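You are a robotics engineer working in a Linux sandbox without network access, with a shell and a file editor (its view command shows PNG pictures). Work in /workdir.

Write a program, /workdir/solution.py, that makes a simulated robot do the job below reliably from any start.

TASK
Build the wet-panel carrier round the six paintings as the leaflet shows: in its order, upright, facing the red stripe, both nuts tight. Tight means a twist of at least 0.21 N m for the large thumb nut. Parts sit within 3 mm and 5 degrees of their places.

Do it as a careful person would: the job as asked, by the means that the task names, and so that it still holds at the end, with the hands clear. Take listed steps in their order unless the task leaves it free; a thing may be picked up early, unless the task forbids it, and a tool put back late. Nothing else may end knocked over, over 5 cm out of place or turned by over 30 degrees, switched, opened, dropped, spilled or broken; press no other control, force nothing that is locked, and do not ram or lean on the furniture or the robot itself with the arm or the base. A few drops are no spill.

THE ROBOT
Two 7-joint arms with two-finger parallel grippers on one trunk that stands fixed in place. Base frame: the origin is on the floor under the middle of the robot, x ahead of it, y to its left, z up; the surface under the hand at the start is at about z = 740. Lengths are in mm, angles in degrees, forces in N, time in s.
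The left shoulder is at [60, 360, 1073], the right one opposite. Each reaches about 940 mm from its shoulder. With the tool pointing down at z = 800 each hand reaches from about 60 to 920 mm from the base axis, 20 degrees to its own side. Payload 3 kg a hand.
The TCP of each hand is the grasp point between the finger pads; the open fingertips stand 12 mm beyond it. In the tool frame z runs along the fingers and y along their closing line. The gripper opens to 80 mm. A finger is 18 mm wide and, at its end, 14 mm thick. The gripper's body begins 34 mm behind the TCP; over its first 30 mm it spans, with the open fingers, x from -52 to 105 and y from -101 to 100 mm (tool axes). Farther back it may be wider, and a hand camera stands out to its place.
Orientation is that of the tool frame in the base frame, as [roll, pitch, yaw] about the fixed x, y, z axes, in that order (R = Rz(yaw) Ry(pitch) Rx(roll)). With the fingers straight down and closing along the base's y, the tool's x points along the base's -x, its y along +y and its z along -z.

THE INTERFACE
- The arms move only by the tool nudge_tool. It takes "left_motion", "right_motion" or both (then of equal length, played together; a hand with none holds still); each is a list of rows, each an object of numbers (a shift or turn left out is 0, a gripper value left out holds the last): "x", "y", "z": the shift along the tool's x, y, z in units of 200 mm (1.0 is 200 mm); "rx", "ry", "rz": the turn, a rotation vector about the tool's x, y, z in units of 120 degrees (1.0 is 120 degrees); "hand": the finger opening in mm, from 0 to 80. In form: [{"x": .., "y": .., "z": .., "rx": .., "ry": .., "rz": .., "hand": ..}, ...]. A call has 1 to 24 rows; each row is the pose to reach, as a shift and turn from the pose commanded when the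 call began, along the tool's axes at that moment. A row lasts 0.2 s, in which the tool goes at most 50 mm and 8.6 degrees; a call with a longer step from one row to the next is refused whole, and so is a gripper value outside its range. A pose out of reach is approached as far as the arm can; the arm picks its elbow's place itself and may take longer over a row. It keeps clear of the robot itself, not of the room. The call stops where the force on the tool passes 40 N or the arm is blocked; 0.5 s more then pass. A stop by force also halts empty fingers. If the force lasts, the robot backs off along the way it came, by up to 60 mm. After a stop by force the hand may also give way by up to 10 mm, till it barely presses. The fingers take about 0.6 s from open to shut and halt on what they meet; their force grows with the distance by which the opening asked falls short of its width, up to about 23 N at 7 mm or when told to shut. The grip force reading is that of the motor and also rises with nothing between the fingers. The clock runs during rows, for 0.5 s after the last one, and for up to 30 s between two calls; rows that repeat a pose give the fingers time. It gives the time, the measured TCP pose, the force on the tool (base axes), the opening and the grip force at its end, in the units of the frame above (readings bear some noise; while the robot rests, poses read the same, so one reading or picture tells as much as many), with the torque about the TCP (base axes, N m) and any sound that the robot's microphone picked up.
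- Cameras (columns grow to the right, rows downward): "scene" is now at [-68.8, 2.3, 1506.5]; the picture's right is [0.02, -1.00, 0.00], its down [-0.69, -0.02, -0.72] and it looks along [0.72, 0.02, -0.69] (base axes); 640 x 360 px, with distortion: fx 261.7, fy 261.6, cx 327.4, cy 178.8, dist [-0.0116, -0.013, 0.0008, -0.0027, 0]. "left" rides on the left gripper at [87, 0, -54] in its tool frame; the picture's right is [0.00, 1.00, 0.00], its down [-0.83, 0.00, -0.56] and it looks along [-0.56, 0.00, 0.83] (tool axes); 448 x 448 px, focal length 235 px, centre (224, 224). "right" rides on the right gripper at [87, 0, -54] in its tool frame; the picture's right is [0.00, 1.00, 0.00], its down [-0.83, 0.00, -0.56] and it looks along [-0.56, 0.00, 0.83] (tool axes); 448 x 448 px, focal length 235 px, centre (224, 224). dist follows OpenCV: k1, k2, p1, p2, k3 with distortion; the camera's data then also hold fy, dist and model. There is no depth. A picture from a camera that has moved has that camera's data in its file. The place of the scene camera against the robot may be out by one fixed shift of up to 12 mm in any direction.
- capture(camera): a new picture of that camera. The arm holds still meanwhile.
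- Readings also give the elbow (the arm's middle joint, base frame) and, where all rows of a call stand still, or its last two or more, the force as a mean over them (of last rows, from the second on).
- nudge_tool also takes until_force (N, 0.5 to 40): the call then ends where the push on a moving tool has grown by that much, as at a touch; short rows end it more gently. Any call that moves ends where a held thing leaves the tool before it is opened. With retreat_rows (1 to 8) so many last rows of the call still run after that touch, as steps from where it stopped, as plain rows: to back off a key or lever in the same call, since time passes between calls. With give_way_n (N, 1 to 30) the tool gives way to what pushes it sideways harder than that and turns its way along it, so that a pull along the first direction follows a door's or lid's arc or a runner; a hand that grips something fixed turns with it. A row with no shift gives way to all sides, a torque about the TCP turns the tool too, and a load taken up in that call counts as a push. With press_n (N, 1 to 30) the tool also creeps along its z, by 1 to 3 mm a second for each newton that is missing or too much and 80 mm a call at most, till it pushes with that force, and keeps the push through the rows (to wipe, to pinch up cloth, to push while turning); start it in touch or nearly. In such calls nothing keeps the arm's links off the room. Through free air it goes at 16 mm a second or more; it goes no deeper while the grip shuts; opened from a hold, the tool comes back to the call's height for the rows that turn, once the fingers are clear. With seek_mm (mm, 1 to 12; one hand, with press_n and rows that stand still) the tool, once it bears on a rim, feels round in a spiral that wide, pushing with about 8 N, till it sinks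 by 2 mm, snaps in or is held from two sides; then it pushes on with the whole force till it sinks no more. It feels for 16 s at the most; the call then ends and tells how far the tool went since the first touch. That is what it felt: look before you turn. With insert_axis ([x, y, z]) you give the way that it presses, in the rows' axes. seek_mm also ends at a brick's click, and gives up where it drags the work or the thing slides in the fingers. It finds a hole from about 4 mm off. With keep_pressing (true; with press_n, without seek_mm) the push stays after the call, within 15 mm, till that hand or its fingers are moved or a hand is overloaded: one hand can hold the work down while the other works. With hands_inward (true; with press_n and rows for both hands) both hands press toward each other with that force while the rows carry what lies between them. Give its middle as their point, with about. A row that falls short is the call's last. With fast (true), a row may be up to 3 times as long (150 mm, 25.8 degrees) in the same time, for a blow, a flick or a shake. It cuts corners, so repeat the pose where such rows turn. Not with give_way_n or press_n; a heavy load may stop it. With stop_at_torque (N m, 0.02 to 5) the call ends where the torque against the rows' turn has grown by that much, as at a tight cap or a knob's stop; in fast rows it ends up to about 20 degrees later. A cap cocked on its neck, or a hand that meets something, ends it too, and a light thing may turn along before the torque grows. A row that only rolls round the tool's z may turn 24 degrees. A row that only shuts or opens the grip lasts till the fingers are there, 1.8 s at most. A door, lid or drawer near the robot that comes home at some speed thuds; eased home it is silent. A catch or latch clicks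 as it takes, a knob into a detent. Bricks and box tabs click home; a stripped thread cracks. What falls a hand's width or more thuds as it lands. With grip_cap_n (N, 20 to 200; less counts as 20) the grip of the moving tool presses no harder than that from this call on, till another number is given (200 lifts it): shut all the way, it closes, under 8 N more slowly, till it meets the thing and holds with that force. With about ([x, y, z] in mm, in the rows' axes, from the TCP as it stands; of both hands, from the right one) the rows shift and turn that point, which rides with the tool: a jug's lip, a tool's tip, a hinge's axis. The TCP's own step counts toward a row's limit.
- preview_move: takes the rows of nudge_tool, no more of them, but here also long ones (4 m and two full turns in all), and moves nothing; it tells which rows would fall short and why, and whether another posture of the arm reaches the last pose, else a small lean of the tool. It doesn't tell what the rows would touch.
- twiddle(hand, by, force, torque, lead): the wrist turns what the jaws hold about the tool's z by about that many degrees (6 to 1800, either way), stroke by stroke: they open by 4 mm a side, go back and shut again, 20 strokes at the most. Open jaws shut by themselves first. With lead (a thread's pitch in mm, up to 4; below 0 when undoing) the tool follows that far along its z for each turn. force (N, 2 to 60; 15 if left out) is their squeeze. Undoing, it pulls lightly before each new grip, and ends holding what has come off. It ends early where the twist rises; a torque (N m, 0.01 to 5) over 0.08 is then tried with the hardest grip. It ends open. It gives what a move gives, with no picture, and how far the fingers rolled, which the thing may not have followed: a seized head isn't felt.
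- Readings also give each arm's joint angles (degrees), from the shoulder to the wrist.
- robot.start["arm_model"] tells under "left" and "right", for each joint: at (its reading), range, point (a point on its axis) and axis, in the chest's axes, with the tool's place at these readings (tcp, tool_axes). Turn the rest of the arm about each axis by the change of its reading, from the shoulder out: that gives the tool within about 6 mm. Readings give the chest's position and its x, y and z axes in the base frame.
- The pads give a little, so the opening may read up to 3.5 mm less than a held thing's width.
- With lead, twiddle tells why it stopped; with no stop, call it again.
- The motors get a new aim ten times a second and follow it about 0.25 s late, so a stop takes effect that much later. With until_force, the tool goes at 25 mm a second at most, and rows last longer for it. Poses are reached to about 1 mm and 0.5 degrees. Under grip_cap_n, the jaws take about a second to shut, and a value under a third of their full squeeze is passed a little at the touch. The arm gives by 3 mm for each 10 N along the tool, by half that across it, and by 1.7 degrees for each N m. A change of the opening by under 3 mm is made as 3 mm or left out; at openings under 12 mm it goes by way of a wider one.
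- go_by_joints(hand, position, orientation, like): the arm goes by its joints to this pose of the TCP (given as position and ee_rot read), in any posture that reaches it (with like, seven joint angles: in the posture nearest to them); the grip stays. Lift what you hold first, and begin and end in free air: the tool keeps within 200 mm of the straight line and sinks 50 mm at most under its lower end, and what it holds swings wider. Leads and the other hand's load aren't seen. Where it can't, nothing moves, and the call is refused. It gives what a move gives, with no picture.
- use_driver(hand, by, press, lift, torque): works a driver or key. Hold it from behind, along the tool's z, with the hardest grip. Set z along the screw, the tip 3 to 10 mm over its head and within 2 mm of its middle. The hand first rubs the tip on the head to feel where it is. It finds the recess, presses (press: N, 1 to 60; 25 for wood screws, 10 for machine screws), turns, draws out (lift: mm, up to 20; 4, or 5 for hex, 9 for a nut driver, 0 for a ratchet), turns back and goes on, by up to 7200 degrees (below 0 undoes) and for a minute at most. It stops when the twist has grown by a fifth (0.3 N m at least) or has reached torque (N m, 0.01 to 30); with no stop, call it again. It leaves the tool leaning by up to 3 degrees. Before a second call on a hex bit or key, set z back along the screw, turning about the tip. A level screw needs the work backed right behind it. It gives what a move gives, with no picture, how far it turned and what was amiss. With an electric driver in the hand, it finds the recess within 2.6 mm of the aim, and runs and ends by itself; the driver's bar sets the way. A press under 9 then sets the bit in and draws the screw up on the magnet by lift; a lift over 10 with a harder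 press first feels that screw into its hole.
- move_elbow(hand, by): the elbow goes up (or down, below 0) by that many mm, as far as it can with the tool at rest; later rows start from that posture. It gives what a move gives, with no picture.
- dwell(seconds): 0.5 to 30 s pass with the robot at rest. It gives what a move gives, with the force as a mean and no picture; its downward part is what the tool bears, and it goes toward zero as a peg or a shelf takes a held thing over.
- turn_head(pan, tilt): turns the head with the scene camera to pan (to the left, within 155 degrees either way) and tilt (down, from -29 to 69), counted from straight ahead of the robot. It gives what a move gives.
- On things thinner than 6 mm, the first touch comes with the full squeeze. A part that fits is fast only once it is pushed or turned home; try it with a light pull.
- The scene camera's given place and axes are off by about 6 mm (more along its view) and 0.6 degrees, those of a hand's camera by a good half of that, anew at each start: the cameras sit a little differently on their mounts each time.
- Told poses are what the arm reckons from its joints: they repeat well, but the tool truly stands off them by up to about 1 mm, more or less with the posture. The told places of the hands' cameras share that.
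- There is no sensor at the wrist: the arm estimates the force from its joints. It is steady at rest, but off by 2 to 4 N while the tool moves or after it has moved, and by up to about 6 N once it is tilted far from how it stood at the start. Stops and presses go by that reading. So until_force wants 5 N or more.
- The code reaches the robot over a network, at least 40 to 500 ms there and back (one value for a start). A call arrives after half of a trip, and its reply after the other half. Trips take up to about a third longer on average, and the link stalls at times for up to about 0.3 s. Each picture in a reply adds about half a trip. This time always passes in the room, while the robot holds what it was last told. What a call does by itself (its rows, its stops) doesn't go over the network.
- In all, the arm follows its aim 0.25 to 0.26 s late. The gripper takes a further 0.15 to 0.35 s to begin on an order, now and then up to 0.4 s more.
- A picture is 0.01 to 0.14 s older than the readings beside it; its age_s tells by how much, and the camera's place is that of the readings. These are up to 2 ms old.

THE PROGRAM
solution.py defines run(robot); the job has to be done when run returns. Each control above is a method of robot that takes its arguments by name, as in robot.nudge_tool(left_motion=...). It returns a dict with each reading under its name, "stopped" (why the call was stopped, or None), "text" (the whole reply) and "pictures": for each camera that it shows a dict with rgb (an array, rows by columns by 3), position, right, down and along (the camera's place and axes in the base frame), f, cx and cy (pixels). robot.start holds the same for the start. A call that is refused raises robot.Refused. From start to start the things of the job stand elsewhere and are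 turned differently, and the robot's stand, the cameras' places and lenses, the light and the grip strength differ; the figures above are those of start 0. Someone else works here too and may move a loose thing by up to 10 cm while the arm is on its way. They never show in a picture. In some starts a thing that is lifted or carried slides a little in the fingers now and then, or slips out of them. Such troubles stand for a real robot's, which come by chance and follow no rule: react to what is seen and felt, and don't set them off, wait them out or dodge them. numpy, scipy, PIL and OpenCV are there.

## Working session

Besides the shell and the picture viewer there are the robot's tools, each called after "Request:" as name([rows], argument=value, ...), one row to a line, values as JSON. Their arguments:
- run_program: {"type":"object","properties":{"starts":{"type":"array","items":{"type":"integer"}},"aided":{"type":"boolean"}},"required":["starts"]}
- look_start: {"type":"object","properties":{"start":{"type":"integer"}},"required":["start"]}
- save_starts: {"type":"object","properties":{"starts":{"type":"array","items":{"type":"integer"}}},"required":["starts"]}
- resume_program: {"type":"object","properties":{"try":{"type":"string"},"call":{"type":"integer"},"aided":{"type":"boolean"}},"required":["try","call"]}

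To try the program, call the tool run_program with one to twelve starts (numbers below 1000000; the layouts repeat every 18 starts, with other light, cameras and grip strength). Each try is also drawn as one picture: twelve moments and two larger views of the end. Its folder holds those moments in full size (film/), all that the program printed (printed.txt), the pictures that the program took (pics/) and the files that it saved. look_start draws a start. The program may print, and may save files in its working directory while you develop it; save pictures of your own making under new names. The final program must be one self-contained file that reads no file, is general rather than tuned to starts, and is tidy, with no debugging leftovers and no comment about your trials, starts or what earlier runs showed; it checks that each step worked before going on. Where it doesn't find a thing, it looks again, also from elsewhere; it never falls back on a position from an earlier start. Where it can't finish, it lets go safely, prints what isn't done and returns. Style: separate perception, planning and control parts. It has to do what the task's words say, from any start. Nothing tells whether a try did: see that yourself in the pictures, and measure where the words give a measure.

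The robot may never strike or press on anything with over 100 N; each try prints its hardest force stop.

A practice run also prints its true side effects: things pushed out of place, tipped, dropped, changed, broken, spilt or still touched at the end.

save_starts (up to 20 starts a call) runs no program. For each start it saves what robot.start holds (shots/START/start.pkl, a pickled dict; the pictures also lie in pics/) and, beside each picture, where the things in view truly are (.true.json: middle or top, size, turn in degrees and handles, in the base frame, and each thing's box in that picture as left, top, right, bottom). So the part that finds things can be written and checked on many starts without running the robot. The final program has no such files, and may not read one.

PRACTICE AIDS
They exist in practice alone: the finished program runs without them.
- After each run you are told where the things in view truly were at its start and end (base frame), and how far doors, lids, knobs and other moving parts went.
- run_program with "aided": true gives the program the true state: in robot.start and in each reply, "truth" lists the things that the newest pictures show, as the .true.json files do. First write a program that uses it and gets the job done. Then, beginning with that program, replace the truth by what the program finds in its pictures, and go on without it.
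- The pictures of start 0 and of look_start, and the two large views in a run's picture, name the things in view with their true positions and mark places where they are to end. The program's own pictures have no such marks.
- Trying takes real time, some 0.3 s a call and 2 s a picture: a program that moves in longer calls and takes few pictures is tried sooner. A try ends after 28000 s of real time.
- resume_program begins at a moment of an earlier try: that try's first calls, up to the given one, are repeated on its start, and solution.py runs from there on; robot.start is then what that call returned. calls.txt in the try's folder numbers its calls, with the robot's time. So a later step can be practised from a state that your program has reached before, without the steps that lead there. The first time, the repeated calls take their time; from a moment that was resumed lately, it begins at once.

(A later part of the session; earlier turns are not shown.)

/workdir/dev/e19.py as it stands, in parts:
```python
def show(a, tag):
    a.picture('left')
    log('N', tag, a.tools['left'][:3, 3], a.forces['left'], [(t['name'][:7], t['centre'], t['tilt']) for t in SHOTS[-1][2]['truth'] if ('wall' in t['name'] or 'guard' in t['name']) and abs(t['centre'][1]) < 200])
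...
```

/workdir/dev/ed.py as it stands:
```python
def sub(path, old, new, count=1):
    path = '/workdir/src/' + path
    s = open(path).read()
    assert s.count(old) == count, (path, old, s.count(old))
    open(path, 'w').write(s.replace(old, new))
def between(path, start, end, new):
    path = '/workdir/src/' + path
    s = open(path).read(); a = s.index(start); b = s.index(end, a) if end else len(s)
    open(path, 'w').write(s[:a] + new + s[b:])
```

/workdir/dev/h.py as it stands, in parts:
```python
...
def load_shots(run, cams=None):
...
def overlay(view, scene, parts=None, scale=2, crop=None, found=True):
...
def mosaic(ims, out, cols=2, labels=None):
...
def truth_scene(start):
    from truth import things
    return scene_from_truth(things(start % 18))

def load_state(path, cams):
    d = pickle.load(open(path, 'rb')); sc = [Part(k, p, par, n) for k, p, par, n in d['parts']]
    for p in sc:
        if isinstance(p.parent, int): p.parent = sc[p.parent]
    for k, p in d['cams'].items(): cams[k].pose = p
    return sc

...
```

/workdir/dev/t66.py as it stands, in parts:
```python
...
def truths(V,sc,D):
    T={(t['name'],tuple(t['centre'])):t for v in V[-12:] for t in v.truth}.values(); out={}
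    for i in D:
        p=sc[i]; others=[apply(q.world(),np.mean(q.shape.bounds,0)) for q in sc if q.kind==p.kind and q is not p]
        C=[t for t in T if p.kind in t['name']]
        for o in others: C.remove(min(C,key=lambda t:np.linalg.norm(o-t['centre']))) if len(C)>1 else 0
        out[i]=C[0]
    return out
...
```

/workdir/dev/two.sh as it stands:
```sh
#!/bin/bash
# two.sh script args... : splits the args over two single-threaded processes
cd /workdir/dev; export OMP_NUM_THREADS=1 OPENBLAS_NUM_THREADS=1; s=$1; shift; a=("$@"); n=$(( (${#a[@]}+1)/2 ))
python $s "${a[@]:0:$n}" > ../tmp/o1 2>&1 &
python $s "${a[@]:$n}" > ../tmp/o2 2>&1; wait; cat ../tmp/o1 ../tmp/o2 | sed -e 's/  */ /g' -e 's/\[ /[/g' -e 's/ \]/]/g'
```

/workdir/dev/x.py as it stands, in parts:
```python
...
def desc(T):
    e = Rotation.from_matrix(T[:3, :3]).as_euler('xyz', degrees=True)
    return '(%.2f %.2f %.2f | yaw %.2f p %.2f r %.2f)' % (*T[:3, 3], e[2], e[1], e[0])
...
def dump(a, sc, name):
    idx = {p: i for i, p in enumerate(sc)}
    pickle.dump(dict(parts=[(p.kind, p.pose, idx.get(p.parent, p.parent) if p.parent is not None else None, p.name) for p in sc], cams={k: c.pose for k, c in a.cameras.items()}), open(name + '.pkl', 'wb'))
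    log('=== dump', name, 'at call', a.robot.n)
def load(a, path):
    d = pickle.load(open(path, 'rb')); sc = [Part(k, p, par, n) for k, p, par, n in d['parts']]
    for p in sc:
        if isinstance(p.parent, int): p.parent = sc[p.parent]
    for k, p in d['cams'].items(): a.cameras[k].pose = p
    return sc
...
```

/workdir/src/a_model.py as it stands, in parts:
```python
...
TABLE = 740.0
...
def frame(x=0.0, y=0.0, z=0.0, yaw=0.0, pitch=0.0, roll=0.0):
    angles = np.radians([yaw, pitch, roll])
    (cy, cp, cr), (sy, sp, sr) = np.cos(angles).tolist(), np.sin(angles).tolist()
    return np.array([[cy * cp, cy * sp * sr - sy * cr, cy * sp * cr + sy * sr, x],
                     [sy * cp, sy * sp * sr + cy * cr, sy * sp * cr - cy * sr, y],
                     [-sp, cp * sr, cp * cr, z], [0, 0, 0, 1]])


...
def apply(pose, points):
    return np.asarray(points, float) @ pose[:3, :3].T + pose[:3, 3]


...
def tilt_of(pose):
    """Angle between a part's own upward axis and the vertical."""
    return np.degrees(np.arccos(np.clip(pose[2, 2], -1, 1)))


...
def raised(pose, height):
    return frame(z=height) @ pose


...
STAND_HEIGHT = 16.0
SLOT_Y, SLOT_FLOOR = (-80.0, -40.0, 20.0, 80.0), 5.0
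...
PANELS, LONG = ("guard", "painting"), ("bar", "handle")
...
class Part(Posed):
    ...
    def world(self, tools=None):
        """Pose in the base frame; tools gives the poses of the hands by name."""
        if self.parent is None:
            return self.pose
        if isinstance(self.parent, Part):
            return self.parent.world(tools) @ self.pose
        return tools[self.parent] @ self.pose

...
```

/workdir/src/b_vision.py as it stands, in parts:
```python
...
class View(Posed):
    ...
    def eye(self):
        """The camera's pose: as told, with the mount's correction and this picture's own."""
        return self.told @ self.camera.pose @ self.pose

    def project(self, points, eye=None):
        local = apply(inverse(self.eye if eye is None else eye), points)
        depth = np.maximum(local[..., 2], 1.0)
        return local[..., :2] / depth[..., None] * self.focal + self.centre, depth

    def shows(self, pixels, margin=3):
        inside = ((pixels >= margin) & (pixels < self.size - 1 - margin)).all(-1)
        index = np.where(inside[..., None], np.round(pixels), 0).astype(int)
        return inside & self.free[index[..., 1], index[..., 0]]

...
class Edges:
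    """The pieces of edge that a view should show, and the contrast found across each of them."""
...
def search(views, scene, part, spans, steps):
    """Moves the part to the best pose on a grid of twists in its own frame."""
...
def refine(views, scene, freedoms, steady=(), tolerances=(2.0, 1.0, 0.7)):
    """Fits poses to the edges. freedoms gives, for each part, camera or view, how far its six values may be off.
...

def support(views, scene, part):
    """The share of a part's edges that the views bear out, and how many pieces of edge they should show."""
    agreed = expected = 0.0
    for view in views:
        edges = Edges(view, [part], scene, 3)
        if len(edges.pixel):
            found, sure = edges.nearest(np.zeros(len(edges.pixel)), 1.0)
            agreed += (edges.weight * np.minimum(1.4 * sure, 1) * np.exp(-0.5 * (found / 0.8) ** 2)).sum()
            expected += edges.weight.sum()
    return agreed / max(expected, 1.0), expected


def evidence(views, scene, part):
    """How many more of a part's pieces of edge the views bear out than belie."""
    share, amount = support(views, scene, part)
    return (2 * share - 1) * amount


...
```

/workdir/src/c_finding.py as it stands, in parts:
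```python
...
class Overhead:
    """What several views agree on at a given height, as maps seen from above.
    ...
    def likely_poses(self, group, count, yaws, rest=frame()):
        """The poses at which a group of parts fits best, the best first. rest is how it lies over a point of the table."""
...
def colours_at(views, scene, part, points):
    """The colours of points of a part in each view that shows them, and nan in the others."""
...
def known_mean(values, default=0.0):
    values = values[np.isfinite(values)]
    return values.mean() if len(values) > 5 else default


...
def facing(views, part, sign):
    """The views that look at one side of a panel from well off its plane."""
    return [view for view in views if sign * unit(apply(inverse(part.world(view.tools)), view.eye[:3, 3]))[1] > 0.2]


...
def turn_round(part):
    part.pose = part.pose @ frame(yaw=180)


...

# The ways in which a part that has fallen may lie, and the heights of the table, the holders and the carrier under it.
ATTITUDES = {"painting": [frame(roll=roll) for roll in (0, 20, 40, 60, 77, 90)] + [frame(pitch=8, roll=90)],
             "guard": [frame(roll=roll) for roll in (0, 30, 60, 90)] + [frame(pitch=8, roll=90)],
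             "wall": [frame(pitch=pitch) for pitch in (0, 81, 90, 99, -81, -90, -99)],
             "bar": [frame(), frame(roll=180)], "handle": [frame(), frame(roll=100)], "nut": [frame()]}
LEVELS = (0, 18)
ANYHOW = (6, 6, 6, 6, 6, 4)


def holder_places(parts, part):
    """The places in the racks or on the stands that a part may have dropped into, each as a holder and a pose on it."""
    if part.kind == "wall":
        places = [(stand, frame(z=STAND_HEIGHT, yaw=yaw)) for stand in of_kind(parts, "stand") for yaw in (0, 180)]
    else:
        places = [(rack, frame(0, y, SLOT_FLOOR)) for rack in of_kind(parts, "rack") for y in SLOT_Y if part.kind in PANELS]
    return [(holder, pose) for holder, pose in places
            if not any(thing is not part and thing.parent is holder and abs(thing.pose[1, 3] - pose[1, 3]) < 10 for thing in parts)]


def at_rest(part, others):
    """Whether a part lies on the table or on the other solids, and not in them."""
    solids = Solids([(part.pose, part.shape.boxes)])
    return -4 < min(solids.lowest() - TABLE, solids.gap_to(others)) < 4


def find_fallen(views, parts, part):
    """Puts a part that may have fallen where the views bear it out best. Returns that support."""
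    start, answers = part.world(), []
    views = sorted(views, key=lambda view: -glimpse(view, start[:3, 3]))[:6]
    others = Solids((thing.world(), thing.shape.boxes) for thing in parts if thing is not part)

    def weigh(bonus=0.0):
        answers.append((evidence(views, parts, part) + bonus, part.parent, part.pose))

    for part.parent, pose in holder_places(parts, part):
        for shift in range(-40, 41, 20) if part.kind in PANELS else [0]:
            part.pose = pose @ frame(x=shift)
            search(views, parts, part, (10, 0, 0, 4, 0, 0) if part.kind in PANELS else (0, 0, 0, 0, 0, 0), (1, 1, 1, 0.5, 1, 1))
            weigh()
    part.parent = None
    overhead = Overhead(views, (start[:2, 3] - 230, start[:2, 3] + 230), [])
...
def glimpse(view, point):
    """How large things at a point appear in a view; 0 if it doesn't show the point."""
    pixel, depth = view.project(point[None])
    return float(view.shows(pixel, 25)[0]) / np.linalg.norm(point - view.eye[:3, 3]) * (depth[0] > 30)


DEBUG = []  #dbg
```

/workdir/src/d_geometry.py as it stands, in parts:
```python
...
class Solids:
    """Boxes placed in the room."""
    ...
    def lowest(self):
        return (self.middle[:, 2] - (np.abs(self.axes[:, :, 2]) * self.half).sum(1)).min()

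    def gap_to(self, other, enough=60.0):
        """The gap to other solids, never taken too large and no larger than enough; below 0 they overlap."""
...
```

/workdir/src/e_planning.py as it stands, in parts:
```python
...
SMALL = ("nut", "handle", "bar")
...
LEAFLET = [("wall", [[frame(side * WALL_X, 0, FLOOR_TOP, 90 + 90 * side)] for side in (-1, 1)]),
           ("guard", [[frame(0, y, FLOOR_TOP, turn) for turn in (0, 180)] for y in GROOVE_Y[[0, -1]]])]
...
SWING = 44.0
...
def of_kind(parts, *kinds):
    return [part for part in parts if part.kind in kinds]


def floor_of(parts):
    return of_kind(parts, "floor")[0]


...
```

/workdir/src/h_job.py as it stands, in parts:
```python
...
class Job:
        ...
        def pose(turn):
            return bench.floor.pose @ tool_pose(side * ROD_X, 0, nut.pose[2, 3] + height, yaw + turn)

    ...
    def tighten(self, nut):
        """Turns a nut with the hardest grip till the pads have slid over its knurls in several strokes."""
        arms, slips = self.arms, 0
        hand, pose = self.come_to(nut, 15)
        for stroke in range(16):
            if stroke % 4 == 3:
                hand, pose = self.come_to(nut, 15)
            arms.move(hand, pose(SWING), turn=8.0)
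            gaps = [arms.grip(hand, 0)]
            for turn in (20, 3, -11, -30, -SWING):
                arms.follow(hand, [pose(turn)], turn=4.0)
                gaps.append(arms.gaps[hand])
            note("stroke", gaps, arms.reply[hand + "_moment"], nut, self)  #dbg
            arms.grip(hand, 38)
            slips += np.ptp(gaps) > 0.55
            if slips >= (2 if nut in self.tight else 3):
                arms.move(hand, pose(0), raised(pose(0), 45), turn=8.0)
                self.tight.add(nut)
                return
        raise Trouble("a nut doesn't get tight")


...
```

```bash
cd /workdir; for r in 024 025 026 028 030; do echo == $r; grep -h "twidd\|stop_at_torque" -A1 runs/${r}_start3/log.txt | sed -e 's/  */ /g' | sed -e 's/\[[0-9.-]*, [0-9.-]*, \([0-9.-]*\)\] \[[0-9.-]*, [0-9.-]*, \([0-9.-]*\)\] F \[[^]]*\]/z\1 yaw\2/' -e 's/q \[[^]]*\]//' | cut -c1-200 | grep -v '^--' | paste - - | head -9 | cut -c1-260; done; cat dev/e19.py | head -40
```

```text
== 024
 #65 twidd r 0 {'by': 90, 'force': 15, 'lead': 1.0, 'torque': 0.3} z903.9 yaw98.6 M [0.21, 0.13, -0.09] gap 41.7  t 295.8 	 fingers rolled: 90.0 | strokes: 2
 #68 twidd r 0 {'by': 1800, 'force': 15, 'lead': 1.0, 'torque': 0.3} z901.0 yaw77.9 M [0.07, 0.01, -0.11] gap 41.3  t 360.6 	 fingers rolled: 920.0 | strokes: 6
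 #71 twidd r 0 {'by': 1800, 'force': 15, 'lead': 1.0, 'torque': 0.3} z898.6 yaw77.3 M [0.27, 0.05, -0.22] gap 41.3  t 424.6 	 fingers rolled: 900.0 | strokes: 6
 #74 twidd r 0 {'by': 1800, 'force': 15, 'lead': 1.0, 'torque': 0.3} z897.2 yaw-162.1 M [0.01, -0.08, -0.1] gap 41.3  t 485.3 it turns too hard, or the strokes slip, at about 0.24 N m	 fingers rolled: 559.0 | strokes: 6 | stopped: it turns too hard, or the str
== 025
 #10 twidd r 0 {'by': 900, 'force': 10, 'lead': 1.0} z903.3 yaw-171.9 M [0.22, -0.03, -0.05] gap 41.3  t 352.6 	 fingers rolled: 900.0 | strokes: 6
 #20 twidd r 0 {'by': 900, 'force': 10, 'lead': 1.0} z899.6 yaw-171.3 M [0.07, -0.1, -0.19] gap 41.3  t 416.4 	 fingers rolled: 900.0 | strokes: 6
 #57 twidd r 0 {'by': 900, 'force': 10, 'lead': 1.0} z901.5 yaw-150.3 M [0.26, -0.09, -0.12] gap 12.1  t 523.5 	 fingers rolled: 340.0 | strokes: 10
 #66 twidd r 0 {'by': 900, 'force': 10, 'lead': 1.0} z900.2 yaw-137.8 M [0.18, -0.09, -0.07] gap 12.1  t 561.6 it turns too hard, or the strokes slip, at about 0.13 N m	 fingers rolled: 106.0 | strokes: 5 | stopped: it turns too hard, or the strokes slip, at a
 #75 twidd r 0 {'by': 900, 'force': 10, 'lead': 1.0, 'torque': 0.3} z895.2 yaw-172.1 M [0.24, 0.01, -0.04] gap 12.5  t 625.8 	 fingers rolled: 900.0 | strokes: 7
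== 026
 #6 twidd r 0 {'by': 900, 'force': 10, 'lead': 1.0} z901.6 yaw-172.3 M [0.01, -0.06, -0.11] gap 41.3  t 354.1 	 fingers rolled: 900.0 | strokes: 7
 #12 twidd r 0 {'by': 900, 'force': 10, 'lead': 1.0} z899.6 yaw-171.0 M [0.13, -0.08, 0.04] gap 41.3  t 419.2 	 fingers rolled: 900.0 | strokes: 7
 #47 twidd r 0 {'by': 900, 'force': 10, 'lead': 1.0} z901.4 yaw-171.4 M [0.22, -0.03, -0.15] gap 41.3  t 523.4 	 fingers rolled: 900.0 | strokes: 7
 #53 twidd r 0 {'by': 900, 'force': 10, 'lead': 1.0} z895.4 yaw-171.8 M [0.11, 0.04, -0.03] gap 41.7  t 587.5 	 fingers rolled: 900.0 | strokes: 7
 #59 twidd r 0 {'by': 900, 'force': 10, 'lead': 1.0, 'torque': 0.3} z894.1 yaw160.6 M [0.26, -0.02, -0.01] gap 41.7  t 628.0 the twist at the wrist rose to the torque asked for	 fingers rolled: 402.0 | strokes: 5 | stopped: the twist at the wrist rose to the t
 #69 twidd r 0 {'by': 900, 'force': 10, 'lead': 1.0, 'torque': 0.3} z897.1 yaw-151.9 M [0.19, 0.13, -0.05] gap 41.7  t 681.2 the twist at the wrist rose to the torque asked for	 fingers rolled: 370.0 | strokes: 6 | stopped: the twist at the wrist rose to the t
 #75 twidd r 0 {'by': 90, 'force': 15, 'lead': 1.0, 'torque': 0.3} z896.0 yaw91.5 M [0.28, 0.14, -0.02] gap 41.7  t 709.7 	 fingers rolled: 90.0 | strokes: 4
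 #81 twidd r 0 {'by': 90, 'force': 15, 'lead': 1.0, 'torque': 0.4} z896.9 yaw99.1 M [0.18, -0.03, 0.08] gap 42.5  t 724.0 	 fingers rolled: 90.0 | strokes: 2
 #87 twidd r 0 {'by': 90, 'force': 15, 'lead': 1.0, 'torque': 0.6} z896.6 yaw99.2 M [0.04, -0.14, -0.14] gap 42.5  t 738.1 	 fingers rolled: 90.0 | strokes: 2
== 028
 #5 nudge r 24 {'stop_at_torque': 0.05} z894.6 yaw177.4 M [0.34, -0.16, -0.08] gap 41.7  t 691.2 stopped in row 17 (right hand): the torque grew by the amount asked; the commanded pose is now the meas	 stopped in row 17 (right hand): the torque grew by the amo
 #9 nudge r 24 {'stop_at_torque': 0.08} z894.0 yaw-148.7 M [0.36, 0.0, -0.1] gap 41.7  t 697.0 stopped in row 9 (right hand): the torque grew by the amount asked; the commanded pose is now the measure	 stopped in row 9 (right hand): the torque grew by the amou
 #13 nudge r 24 {'stop_at_torque': 0.12} z894.0 yaw143.2 M [0.11, -0.21, -0.12] gap 41.7  t 705.7 	 #15 capture right shot 3
 #17 nudge r 24 {'stop_at_torque': 0.16} z894.0 yaw143.3 M [0.33, 0.11, -0.09] gap 41.7  t 716.3 	 #19 capture right shot 4
 #21 nudge r 24 {'stop_at_torque': 0.2} z894.2 yaw170.6 M [0.16, 0.01, 0.04] gap 41.7  t 726.6 stopped in row 18 (right hand): the torque grew by the amount asked; the commanded pose is now the measur	 stopped in row 18 (right hand): the torque grew by the amo
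 #30 nudge r 24 {'stop_at_torque': 0.1} z894.0 yaw-140.3 M [0.18, -0.03, -0.09] gap 26.5  t 740.2 stopped in row 6 (right hand): the torque grew by the amount asked; the commanded pose is now the meas	 stopped in row 6 (right hand): the torque grew by the amou
 #36 nudge r 24 {'stop_at_torque': 0.15} z894.0 yaw-127.8 M [0.13, 0.03, -0.09] gap 26.5  t 745.0 stopped in row 3 (right hand): the torque grew by the amount asked; the commanded pose is now the meas	 stopped in row 3 (right hand): the torque grew by the amou
 #42 nudge r 24 {'stop_at_torque': 0.2} z894.0 yaw-131.1 M [0.09, -0.04, -0.08] gap 26.5  t 749.7 stopped in row 3 (right hand): the torque grew by the amount asked; the commanded pose is now the meas	 stopped in row 3 (right hand): the torque grew by the amou
 #48 nudge r 24 {'stop_at_torque': 0.25} z894.0 yaw-157.4 M [0.42, 0.11, -0.01] gap 26.5  t 757.0 stopped in row 11 (right hand): the torque grew by the amount asked; the commanded pose is now the mea	 stopped in row 11 (right hand): the torque grew by the amo
== 030
 #81 twidd r 0 {'by': 180, 'force': 15, 'torque': 1.0, 'lead': 1.0} z897.4 yaw-171.2 M [0.14, 0.0, -0.22] gap 41.7  t 799.1 	 fingers rolled: 180.0 | strokes: 3
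Y ('twiddle', 20, None) tool -0.2 Mz -0.22 F [-0.5 0.9 -0.9] gap 41.7 [(9.0, [627.0, 8.0]), -43.0]	 #84 nudge r 1 z897.4 yaw-171.2 M [0.13, 0.01, -0.22] gap 41.7  t 801.1 
 #85 twidd r 0 {'by': 180, 'force': 60, 'torque': 1.0, 'lead': 1.0} z897.4 yaw-171.2 M [0.37, -0.07, -0.19] gap 41.7  t 820.4 	 fingers rolled: 180.0 | strokes: 3
Y ('twiddle', 20, None) tool -0.2 Mz -0.19 F [ 0. 1.1 -0.5] gap 41.7 [(9.0, [626.0, 8.0]), -60.0]	 #88 nudge r 1 z897.4 yaw-171.2 M [0.36, -0.08, -0.19] gap 41.7  t 822.3 
 #100 twidd r 0 {'by': 180, 'force': 15, 'torque': 1.0, 'lead': 1.0} z895.2 yaw-171.2 M [0.2, -0.15, -0.05] gap 42.5  t 853.2 	 fingers rolled: 180.0 | strokes: 3
Y ('twiddle', 18, None) tool -0.2 Mz -0.05 F [-1.4 0.4 -1.3] gap 42.5 [(9.0, [625.0, 8.0]), -53.0]	 #103 nudge r 1 z895.2 yaw-171.2 M [0.22, -0.17, -0.05] gap 42.5  t 855.2 
 #104 twidd r 0 {'by': 180, 'force': 60, 'torque': 1.0, 'lead': 1.0} z895.1 yaw-171.4 M [0.24, -0.05, -0.16] gap 42.5  t 874.1 	 fingers rolled: 180.0 | strokes: 3
Y ('twiddle', 18, None) tool -0.4 Mz -0.16 F [-1.5 -0.2 -1.9] gap 42.5 [(9.0, [625.0, 8.0]), -64.0]	 #107 nudge r 1 z895.1 yaw-171.4 M [0.24, -0.07, -0.18] gap 42.5  t 876.1 
def show(a, tag):
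    a.picture('left')
    log('N', tag, a.tools['left'][:3, 3], a.forces['left'], [(t['name'][:7], t['centre'], t['tilt']) for t in SHOTS[-1][2]['truth'] if ('wall' in t['name'] or 'guard' in t['name']) and abs(t['centre'][1]) < 200])
def test(robot):
    a = Arms(robot); show(a, 'start')
    p = a.aims['left']
    for k in range(1, 8):
        a.follow('left', [raised(p, -k)]); show(a, k)
def run(robot): run_test(robot)
```

```bash
cd /workdir; ls -t dev/e*.py | tr '\n' ' '; echo; grep -l "'Y'\|\"Y\"" dev/*.py; grep -h "^Y" runs/029_start3/log.txt runs/030_start3/log.txt | sed -e 's/  */ /g' | cut -c1-120 | head -70
```

```text
dev/e60.py dev/e53.py dev/e52.py dev/e51.py dev/e50.py dev/ed.py dev/e19.py dev/e18.py dev/e17.py dev/e16.py dev/e15.py dev/e14.py dev/e13.py dev/e12.py dev/e11.py dev/e10.py dev/e9.py dev/e8.py dev/e7.py dev/e5.py dev/e6.py dev/e4.py dev/e3.py dev/e2.py dev/e1.py 
dev/e13.py
dev/e14.py
dev/e16.py
dev/e17.py
Y loose tool 35.0 Mz -0.12 F [ 0.4 0.4 -0.1] gap 26.5 [(9.0, [629.0, 8.0]), 29.0]
Y ('slow', 0) tool -43.8 Mz 0.34 F [ 0.3 1. -1. ] gap 26.5 [(9.0, [629.0, 8.0]), -49.0]
Y ('slow', 1) tool -43.6 Mz 0.16 F [-0.4 -0.5 -1.7] gap 27.3 [(9.0, [628.0, 8.0]), -69.0]
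Y ('slow', 2) tool -43.5 Mz 0.2 F [ 0.5 2.8 -0.8] gap 27.3 [(9.0, [628.0, 8.0]), -70.0]
Y loose tool 35.1 Mz -0.16 F [-2. -2.7 0.5] gap 26.5 [(9.0, [628.0, 8.0]), -2.0]
Y ('mid', 0) tool -43.7 Mz 0.03 F [-1.6 -0.3 0.5] gap 27.3 [(9.0, [628.0, 8.0]), -70.0]
Y ('mid', 1) tool -43.9 Mz 0.18 F [ 0.1 1.6 -0.9] gap 27.3 [(9.0, [628.0, 8.0]), -71.0]
Y ('mid', 2) tool -43.9 Mz 0.23 F [-1.1 1.4 -0.2] gap 27.3 [(9.0, [627.0, 8.0]), -71.0]
Y loose tool 34.9 Mz -0.08 F [-0.6 -2.4 -1.3] gap 26.5 [(9.0, [627.0, 8.0]), -2.0]
Y ('quick', 0) tool -44.2 Mz 0.06 F [-0.3 1.4 -0.5] gap 27.3 [(9.0, [627.0, 8.0]), -64.0]
Y ('quick', 1) tool -44.1 Mz 0.18 F [ 1.6 -1.1 -1.3] gap 27.3 [(8.0, [627.0, 9.0]), -71.0]
Y ('quick', 2) tool -43.9 Mz -0.04 F [-0.1 0.2 -1.5] gap 26.9 [(8.0, [626.0, 8.0]), -73.0]
Y loose tool 34.5 Mz -0.23 F [-2.3 -4.1 0.9] gap 26.5 [(8.0, [626.0, 8.0]), -3.0]
Y loose tool 35.3 Mz -0.12 F [0. 0.8 2.4] gap 26.5 [(9.0, [629.0, 8.0]), 29.0]
Y ('deep', 0) tool -43.6 Mz 0.01 F [-0.7 0.2 0.4] gap 26.9 [(9.0, [629.0, 8.0]), -49.0]
Y ('deep', 1) tool -43.9 Mz 0.04 F [-1.3 -0.2 1.3] gap 27.3 [(9.0, [628.0, 8.0]), -65.0]
Y loose tool 35.1 Mz -0.14 F [-1.8 -2.9 0.5] gap 26.5 [(9.0, [628.0, 8.0]), -2.0]
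Y ('17', 0) tool -44.0 Mz 0.13 F [ 1.7 1.4 -2. ] gap 27.3 [(9.0, [628.0, 8.0]), -65.0]
Y ('17', 1) tool -43.9 Mz 0.16 F [-1.3 0.4 1.6] gap 27.3 [(9.0, [628.0, 8.0]), -65.0]
Y loose tool 35.1 Mz -0.14 F [-1.5 -2.3 0.6] gap 26.5 [(9.0, [628.0, 8.0]), -2.0]
Y ('shallow', 0) tool -44.0 Mz -0.05 F [-1. -0.7 -0.8] gap 26.5 [(9.0, [628.0, 8.0]), -57.0]
Y ('shallow', 1) tool -44.0 Mz 0.0 F [-0.4 -0.6 0. ] gap 26.5 [(9.0, [627.0, 8.0]), -58.0]
Y loose tool 35.1 Mz -0.07 F [-1. -2. 0.7] gap 26.5 [(9.0, [627.0, 8.0]), -2.0]
Y ('twiddle', 20, None) tool -0.2 Mz -0.22 F [-0.5 0.9 -0.9] gap 41.7 [(9.0, [627.0, 8.0]), -43.0]
Y ('twiddle', 20, None) tool -0.2 Mz -0.19 F [ 0. 1.1 -0.5] gap 41.7 [(9.0, [626.0, 8.0]), -60.0]
Y loose tool 34.8 Mz -0.31 F [-1.3 -2.6 0.2] gap 26.5 [(9.0, [626.0, 8.0]), -2.0]
Y ('twiddle', 18, None) tool -0.2 Mz -0.05 F [-1.4 0.4 -1.3] gap 42.5 [(9.0, [625.0, 8.0]), -53.0]
Y ('twiddle', 18, None) tool -0.4 Mz -0.16 F [-1.5 -0.2 -1.9] gap 42.5 [(9.0, [625.0, 8.0]), -64.0]
Y push 20 20.399999999999977 [-2. -0.3 -1.8]
Y push 19 20.399999999999977 [-2. -0.6 0.3]
Y push 18 20.399999999999977 [-2.3 -0.8 1.9]
Y push 17 20.0 [-7.6 -5.8 11.4]
Y push 16 19.899999999999977 [-13.6 -10.6 19.4]
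Y push 15 19.899999999999977 [-4.5 -1.2 2.5]
Y push 14 19.799999999999955 [-11.9 -7. 14.8]
Y push 13 19.799999999999955 [-16.9 -12.9 29.8]
```

```bash
cd /workdir/dev; python - <<'EOF'
from ed import *
sub('h_job.py','''            for turn in (20, 3, -11, -30, -SWING):
''','''            for turn in (24, 15, 4, -5, -17, -25, -36, -SWING):
''')
sub('h_job.py','''            slips += np.ptp(gaps) > 0.55
''','''            changes = np.diff(gaps)
            slips += min(changes[changes > 0].sum(), -changes[changes < 0].sum()) > 0.35
''')
sub('h_job.py','''        """Turns a nut with the hardest grip till the pads have slid over its knurls in several strokes."""
''','''        """Turns a nut with the hardest grip till it stands and the pads ride over its knurls, which makes the opening waver."""
''')
EOF
cat > t72.py <<'EOF'
from t66 import *
ims=[]
for s in sys.argv[1:]:
    run='/workdir/runs/053_start'+s
    V,cams=load_shots(run); sc=load_state(run+'/end.pkl',cams); D=pickle.load(open(run+'/dend.pkl','rb')); T=truths(V,sc,D); V=V[-12:]
    i=[i for i in D if sc[i].kind=='painting'][0]; p=sc[i]; t=T[i]; print(s,{k:t[k] for k in t if k in('centre','yaw','tilt','size','foot_top_z')})
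    best=(-1e9,)
    p.parent=None
    for r in (1,-1):
        p.pose=frame(*t['centre'],t['yaw'],0,r*t['tilt'])@frame(z=-50)
        refine(V,sc,{p:ANYHOW},tolerances=(3,2,1)); best=max(best,(evidence(V,sc,p),p.pose,support(V,sc,p)),key=lambda a:a[0])
    p.pose=best[1]; print(' true ev %.0f'%best[0],best[2],desc(p.pose), 'gap',Solids([(p.pose,p.shape.boxes)]).gap_to(Solids((q.world(),q.shape.boxes) for q in sc if q is not p)))
    W=sorted(V,key=lambda v:-glimpse(v,p.pose[:3,3]))[:2]
    for v in W:
        c=v.project(np.array([t['centre']],float))[0][0]; c=(447-c).astype(int); c=np.clip(c,90,358)
        ims.append(overlay(v,sc,[p],2,(c[0]-90,c[1]-90,c[0]+90,c[1]+90)))
mosaic(ims,'/workdir/tmp/m1.png',4)
EOF
python t72.py 128 134 137 133
```

```text
128 {'centre': [715.0, 380.0, 797.0], 'size': [150.0, 4.0, 100.0], 'yaw': -96.0, 'tilt': 39, 'foot_top_z': [757.0, 837.0]}
 true ev 73 (np.float64(0.7735118215030502), np.float64(133.17495108901997)) (745.0 375.4 760.0 | yaw -96.14 p -0.09 r 37.67) gap -4.783933201034516
134 {'centre': [813.0, 329.0, 797.0], 'size': [150.0, 4.0, 100.0], 'yaw': -94.0, 'tilt': 39, 'foot_top_z': [757.0, 837.0]}
 true ev -11 (np.float64(0.4341820604474234), np.float64(82.76835085611557)) (843.9 327.2 756.6 | yaw -94.08 p 0.01 r 38.61) gap -4.827217347045339
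137 {'centre': [681.0, 486.0, 797.0], 'size': [150.0, 4.0, 100.0], 'yaw': -86.0, 'tilt': 39, 'foot_top_z': [757.0, 837.0]}
 true ev 59 (np.float64(0.7782456311938856), np.float64(105.9801695918451)) (711.1 490.0 762.6 | yaw -85.74 p 1.48 r 38.80) gap -5.991180229904531
133 {'centre': [835.0, -184.0, 810.0], 'size': [150.0, 4.0, 100.0], 'yaw': -90.0, 'tilt': 0, 'foot_top_z': [760.0, 860.0]}
 true ev 69 (np.float64(0.8920726659240368), np.float64(87.63984128967392)) (836.8 -183.4 759.2 | yaw -89.83 p -0.37 r 0.40) gap -1.22974244723523
```

View /workdir/tmp/m1.png

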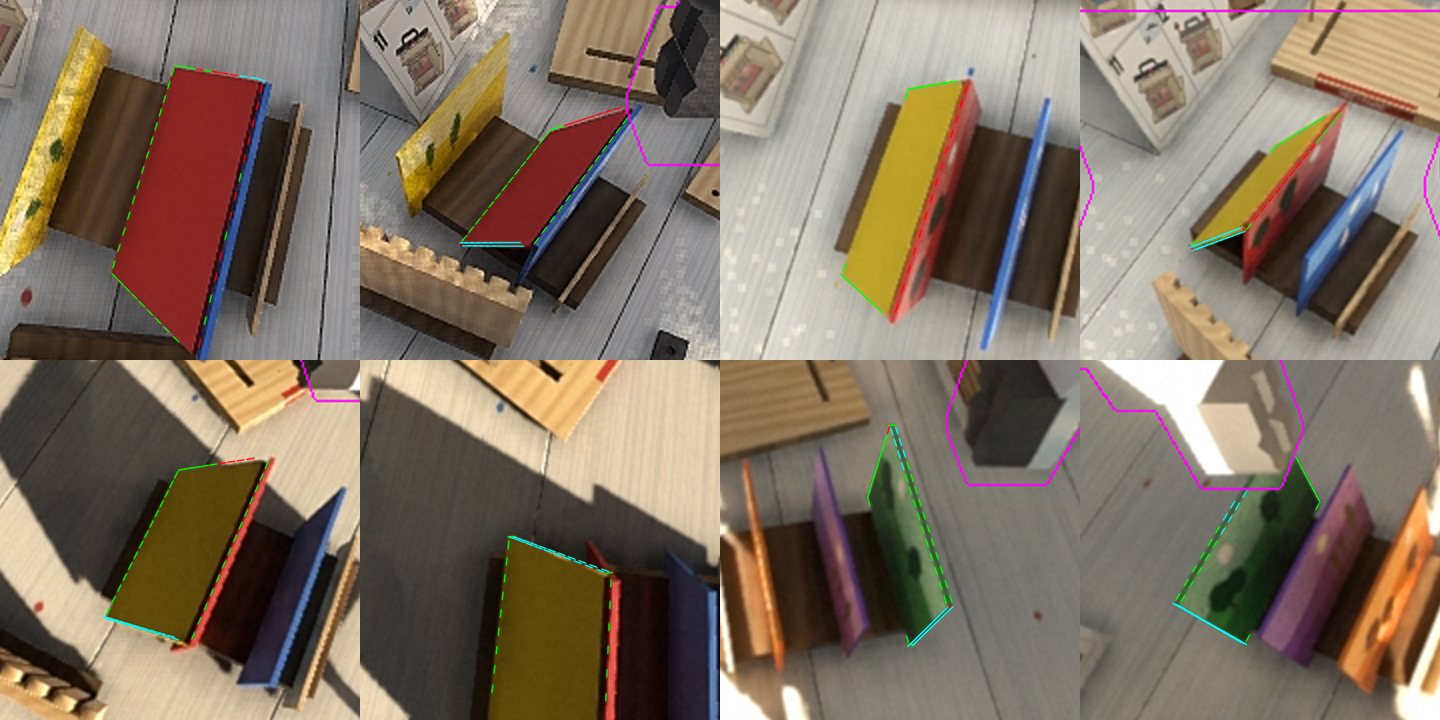

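```bash
cd /workdir/dev; python - <<'EOF'
from ed import *
sub('b_vision.py','''def support(views, scene, part):
    """The share of a part's edges that the views bear out, and how many pieces of edge they should show."""
    agreed = expected = 0.0
    for view in views:
        edges = Edges(view, [part], scene, 3)
''','''def support(views, scene, *parts):
    """The share of the parts' edges that the views bear out, and how many pieces of edge they should show."""
    agreed = expected = 0.0
    for view in views:
        edges = Edges(view, parts, scene, 3)
''')
sub('b_vision.py','''def evidence(views, scene, part):
    """How many more of a part's pieces of edge the views bear out than belie."""
    share, amount = support(views, scene, part)
''','''def evidence(views, scene, *parts):
    """How many more of the parts' pieces of edge the views bear out than belie."""
    share, amount = support(views, scene, *parts)
''')
between('c_finding.py','# The ways in which a part that has fallen','DEBUG = []','''# The ways in which a part that has fallen may lie, and the heights of the table, the holders and the carrier under it.
ATTITUDES = {"painting": [frame(roll=roll) for roll in (0, 20, 40, 60, 77, 90)] + [frame(pitch=8, roll=90)],
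             "guard": [frame(roll=roll) for roll in (0, 30, 60, 90)] + [frame(pitch=8, roll=90)],
             "wall": [frame(pitch=pitch) for pitch in (0, 81, 90, 99, -81, -90, -99)],
             "bar": [frame(), frame(roll=180)], "handle": [frame(), frame(roll=100)], "nut": [frame()]}
LEVELS = (0, 18)
ANYHOW = (6, 6, 6, 6, 6, 4)
Guess = namedtuple("Guess", "score parent pose")


def middle_of(part):
    return apply(part.world(), np.mean(part.shape.bounds, axis=0))


def glimpse(view, point):
    """How large things at a point appear in a view; 0 if it doesn't show the point."""
    pixel, depth = view.project(point[None])
    return float(view.shows(pixel, 25)[0]) / np.linalg.norm(point - view.eye[:3, 3]) * (depth[0] > 30)


def best_views(views, point, count=6):
    return sorted(views, key=lambda view: -glimpse(view, point))[:count]


def holder_places(parts, part):
    """The free places that a part may have dropped into, each as a holder and a pose on it."""
    places = [(floor_of(parts), seats[0]) for name, step in LEAFLET if name.endswith(part.kind) for seats in step]
    if part.kind == "wall":
        places += [(stand, frame(z=STAND_HEIGHT, yaw=yaw)) for stand in of_kind(parts, "stand") for yaw in (0, 180)]
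    if part.kind in PANELS:
        places += [(rack, frame(0, y, SLOT_FLOOR)) for rack in of_kind(parts, "rack") for y in SLOT_Y]
    return [(holder, pose) for holder, pose in places
            if not any(thing is not part and thing.parent is holder and np.abs(thing.pose - pose)[1:3, 3].max() < 10
                       and (thing.kind in PANELS or abs(thing.pose[0, 3] - pose[0, 3]) < 10) for thing in parts)]


def at_rest(part, others):
    """Whether a part lies on the table or on the other solids, and not in them."""
    solids = Solids([(part.pose, part.shape.boxes)])
    return solids.lowest() > TABLE - 4 and -9 < min(solids.lowest() - TABLE, solids.gap_to(others)) < 4


def gain(views, parts, part):
    """How much better the views are explained with a part where it is put than without it."""
    others = [thing for thing in parts if thing is not part]
    near = [thing for thing in others if np.linalg.norm(middle_of(thing) - middle_of(part)) < 220]
    return evidence(views, parts, part, *near) - (evidence(views, others, *near) if near else 0)


def guesses(views, parts, part, area):
    """The places at which a part that has fallen may be, the best borne out first."""
    others, found = Solids((thing.world(), thing.shape.boxes) for thing in parts if thing is not part), []
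    for part.parent, pose in holder_places(parts, part):
        for shift in range(-40, 41, 20) if part.parent.kind == "rack" else [0]:
            part.pose = pose @ frame(x=shift)
            near = best_views(views, middle_of(part))
            if part.parent.kind == "rack":
                search(near, parts, part, (10, 0, 0, 5, 0, 0), (1, 1, 1, 0.5, 1, 1))
            refine(near, parts, {part: (0.7, 0.7, 0.7, 0.7, 0.3, 0.3)}, tolerances=(1.5, 1.0))
            found.append(Guess(gain(near, parts, part), part.parent, part.pose))
    part.parent = None
    overhead = Overhead(best_views(views, np.r_[np.mean(area, axis=0), TABLE], 8), area, [])
    for attitude, level in itertools.product(ATTITUDES[part.kind], LEVELS):
        rest = raised(attitude, level - Solids([(attitude, part.shape.boxes)]).lowest())
        poses = overhead.likely_poses([part], 40, range(0, 360, 4), rest)
        for part.pose in [pose for pose in poses if Solids([(pose, part.shape.boxes)]).gap_to(others) > -12][:5]:
            near = best_views(views, middle_of(part))
            refine(near, parts, {part: ANYHOW}, tolerances=(4, 3, 2, 1))
            if at_rest(part, others):
                found.append(Guess(gain(near, parts, part), None, part.pose))
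    return sorted(found, key=lambda guess: -guess.score)


''')
EOF
cat > t73.py <<'EOF'
from t66 import *
if __name__=='__main__':
  for s in sys.argv[1:]:
    run='/workdir/runs/053_start'+s
    V,cams=load_shots(run); sc=load_state(run+'/end.pkl',cams); D=pickle.load(open(run+'/dend.pkl','rb')); T=truths(V,sc,D); V=V[-12:]
    for i in D:
        if sc[i].kind in SMALL: sc[i].pose=frame(*T[i]['centre'][:2],TABLE,T[i]['yaw'])
    for i in D:
        p=sc[i]; t=T[i]
        if p.kind in SMALL: continue
        t0=time.time(); m=middle_of(p)[:2]; G=guesses(V,sc,p,(m-230,m+230)); C=[]
        for g in G: p.parent,p.pose=g[1:]; C.append(middle_of(p))
        p.parent,p.pose=G[0][1:]; d=np.linalg.norm(np.array(C)-t['centre'],axis=1)
        second=max([g.score for g,c in zip(G,C) if np.linalg.norm(c-C[0])>6])
        k=np.flatnonzero(d<4)
        print(s,p.kind,'OK ' if d[0]<4 else 'BAD','d%.0f'%d[0],'true t%d z%d'%(t['tilt'],t['centre'][2]),'tilt %.0f'%tilt_of(p.world()),p.parent and p.parent.kind,'sh %.2f'%support(best_views(V,C[0]),sc,p)[0],'g %.0f 2nd %.0f'%(G[0].score,second),'' if d[0]<4 else ('rank %d g %.0f'%(k[0],G[k[0]].score) if len(k) else 'absent'),'%.0fs'%(time.time()-t0),flush=True)
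    idx={p:i for i,p in enumerate(sc)}
    pickle.dump(dict(parts=[(p.kind,p.pose,idx.get(p.parent),p.name) for p in sc],cams={k:c.pose for k,c in cams.items()}),open(run+'/found.pkl','wb'))
EOF
time ./two.sh t73.py 126 127 128 129 130 131 132 133 134 135 136 137
```

```text
126 wall OK d1 true t99 z757 tilt 99 None sh 0.90 g 458 2nd 433 22s
127 painting OK d0 true t0 z810 tilt 0 None sh 0.97 g 151 2nd 93 17s
127 guard OK d0 true t0 z778 tilt 0 None sh 0.90 g 85 2nd 34 12s
127 wall BAD d28 true t88 z766 tilt 88 None sh 0.61 g 74 2nd 48 absent 17s
128 wall OK d2 true t0 z814 tilt 0 None sh 0.87 g 176 2nd 115 14s
128 painting BAD d8 true t39 z797 tilt 37 None sh 0.58 g 62 2nd 28 absent 16s
128 guard OK d1 true t0 z778 tilt 0 None sh 0.87 g 66 2nd 45 13s
129 wall OK d1 true t99 z757 tilt 99 None sh 0.94 g 486 2nd 443 20s
129 painting OK d1 true t90 z762 tilt 88 None sh 0.88 g 108 2nd 46 17s
130 wall OK d1 true t0 z805 tilt 0 stand sh 0.89 g 98 2nd 14 12s
130 guard OK d2 true t0 z778 tilt 3 None sh 0.79 g 52 2nd 44 13s
130 painting OK d1 true t103 z753 tilt 77 None sh 0.93 g 105 2nd 45 19s
131 guard OK d1 true t0 z778 tilt 2 None sh 0.88 g 55 2nd 26 11s
131 painting OK d2 true t0 z810 tilt 0 None sh 0.97 g 113 2nd 29 20s
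131 wall OK d1 true t0 z805 tilt 0 stand sh 0.92 g 306 2nd 4 12s
132 wall OK d1 true t90 z748 tilt 90 None sh 0.97 g 407 2nd 382 17s
132 painting OK d1 true t0 z810 tilt 0 None sh 0.91 g 148 2nd 78 17s
133 painting OK d2 true t0 z810 tilt 1 None sh 0.92 g 71 2nd 10 16s
133 wall BAD d4 true t0 z805 tilt 0 stand sh 0.56 g 42 2nd -4 rank 1 g 40 10s
134 painting OK d1 true t39 z797 tilt 40 None sh 0.61 g 25 2nd 9 16s
134 wall OK d1 true t0 z805 tilt 0 stand sh 0.93 g 256 2nd 53 13s
135 guard OK d1 true t90 z762 tilt 94 None sh 0.95 g 130 2nd 84 11s
135 wall OK d1 true t0 z805 tilt 0 stand sh 0.88 g 216 2nd -37 11s
135 painting OK d2 true t118 z771 tilt 63 None sh 0.91 g 150 2nd 70 18s
136 wall BAD d116 true t84 z777 tilt 77 None sh 0.36 g -4 2nd -35 absent 11s
136 guard OK d1 true t90 z762 tilt 87 None sh 0.87 g 128 2nd 90 11s
136 painting BAD d162 true t42 z805 tilt 95 None sh 0.66 g 39 2nd 2 absent 19s
137 painting BAD d5 true t39 z797 tilt 39 None sh 0.78 g 58 2nd 26 absent 18s
137 wall OK d3 true t0 z805 tilt 1 stand sh 0.81 g 38 2nd 20 10s
real	3m56.221s
user	7m11.349s
sys	0m0.838s
```

```bash
cd /workdir/dev; cat > t74.py <<'EOF'
from h import *
ims=[]
for r in sys.argv[1:]:
    run='/workdir/runs/'+r
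    V,cams=load_shots(run); f=sorted(glob.glob(run+'/c*.pkl'),key=lambda f:int(f.split('/c')[-1][:-4]))[0]; sc=load_state(f,cams); V=V[:12]
    sc0=truth_scene(int(r.split('start')[1])); row=[]
    for p in of_kind(sc0,'painting'):
        for sign in (-1,1):
            grid=np.array([(x,2.3*sign,z) for z in range(92,7,-4) for x in range(-68,69,4)])
            C=colours_at(facing(V,p,sign),sc0,p,grid)
            if not len(C): continue
            c=max(C,key=lambda c:np.isfinite(c[:,0]).sum())
            if np.isfinite(c[:,0]).mean()>0.7: ims.append(cv2.resize(np.nan_to_num(c).reshape(22,35,3).astype(np.uint8),None,fx=3,fy=3))
mosaic(ims,'/workdir/tmp/m1.png',12)
EOF
python t74.py $(ls ../runs | grep -E '^054')
```

```text
(no output)
```

View /workdir/tmp/m1.png

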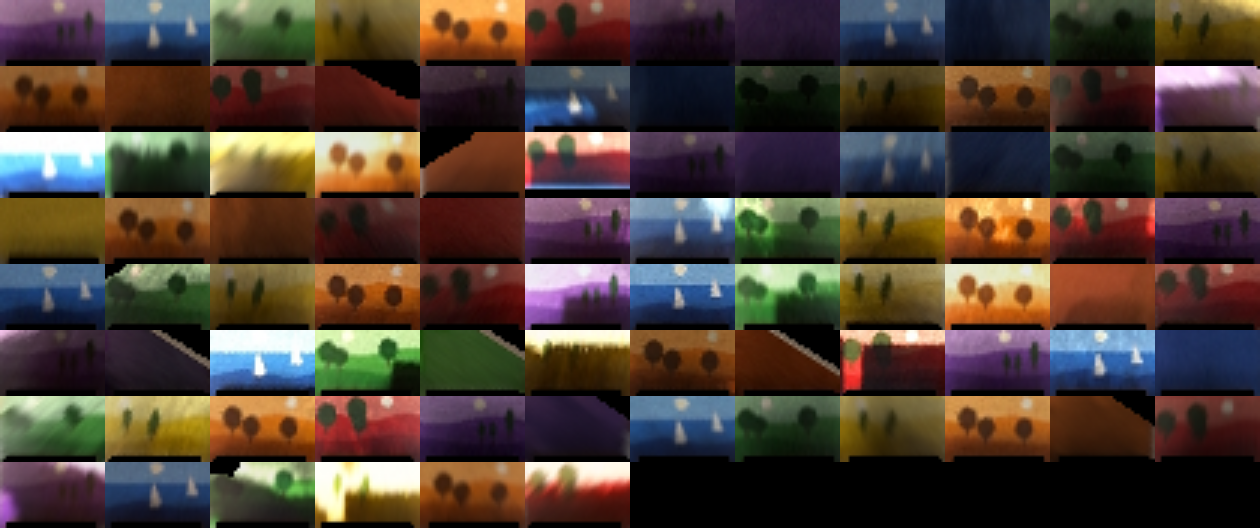

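```bash
cd /workdir/dev; cat >> /dev/null <<'EOF'
EOF
python - <<'EOF'
from ed import *
sub('c_finding.py','''DEBUG = []  #dbg''','''def sky_lead(views, scene, painting):
    """How much paler the side that should be painted is along its top than along its foot; nan if it doesn't show."""
    paleness = []
    for heights in (range(78, 95, 4), range(18, 35, 4)):
        strip = [(x, -2.3, z) for x in range(-66, 67, 4) for z in heights]
        colours = colours_at(facing(views, painting, -1), scene, painting, strip).reshape(-1, 3)
        paleness.append(known_mean(colours.min(1) / (colours.max(1) + 5), np.nan))
    return paleness[0] - paleness[1]


DEBUG = []  #dbg''')
EOF
cat > t75.py <<'EOF'
from h import *
F=[];B=[]
for r in sys.argv[1:]:
    run='/workdir/runs/'+r
    V,cams=load_shots(run); f=sorted(glob.glob(run+'/c*.pkl'),key=lambda f:int(f.split('/c')[-1][:-4]))[0]; sc=load_state(f,cams); V=V[:12]
    sc0=truth_scene(int(r.split('start')[1]))
    for p in of_kind(sc0,'painting'):
        W=best_views(V,middle_of(p)); F.append(sky_lead(W,sc0,p)); turn_round(p); B.append(sky_lead(W,sc0,p)); turn_round(p)
print(np.sort(F)); print(np.sort(B))
EOF
python t75.py $(ls ../runs | grep -E '^054|^048')
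```

```text
[-0.02  0.02  0.03  0.06  0.07  0.11  0.11  0.12  0.13  0.13  0.13  0.13  0.13  0.15  0.15  0.16  0.16  0.16  0.16  0.16  0.16  0.18  0.18  0.18  0.18  0.18  0.19  0.19  0.19  0.2   0.2   0.2   0.2
  0.2   0.2   0.21  0.21  0.21  0.21  0.21  0.21  0.21  0.21  0.21  0.22  0.22  0.22  0.22  0.23  0.23  0.23  0.24  0.24  0.24  0.24  0.24  0.25  0.25  0.25  0.25  0.25  0.26  0.26  0.26  0.26  0.26
  0.26  0.26  0.27  0.27  0.27  0.27  0.27  0.28  0.28  0.29  0.29  0.29  0.29  0.29  0.29  0.29  0.3   0.3   0.3   0.3   0.31  0.31  0.31  0.31  0.32  0.32  0.32  0.33  0.33  0.33  0.33  0.33  0.33
  0.33  0.34  0.34  0.34  0.34  0.34  0.35  0.35  0.35  0.36  0.36  0.36  0.36  0.37  0.37  0.37  0.37  0.38  0.39  0.42  0.42  0.43  0.43  0.43  0.44  0.44  0.45  0.47  0.52  0.53  0.54  0.55  0.55
  0.58  0.59  0.61  0.62  0.62  0.63  0.66  0.66  0.67  0.69  0.77  0.81]
[-0.06 -0.05 -0.04 -0.04 -0.04 -0.04 -0.03 -0.03 -0.03 -0.03 -0.02 -0.02 -0.01 -0.01 -0.01 -0.01 -0.   -0.   -0.    0.    0.    0.    0.01  0.01  0.01  0.02  0.02  0.02  0.02  0.03  0.04  0.05  0.07
  0.23   nan   nan   nan   nan   nan   nan   nan   nan   nan   nan   nan   nan   nan   nan   nan   nan   nan   nan   nan   nan   nan   nan   nan   nan   nan   nan   nan   nan   nan   nan   nan   nan
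   nan   nan   nan   nan   nan   nan   nan   nan   nan   nan   nan   nan   nan   nan   nan   nan   nan   nan   nan   nan   nan   nan   nan   nan   nan   nan   nan   nan   nan   nan   nan   nan   nan
   nan   nan   nan   nan   nan   nan   nan   nan   nan   nan   nan   nan   nan   nan   nan   nan   nan   nan   nan   nan   nan   nan   nan   nan   nan   nan   nan   nan   nan   nan   nan   nan   nan
   nan   nan   nan   nan   nan   nan   nan   nan   nan   nan   nan   nan]
```

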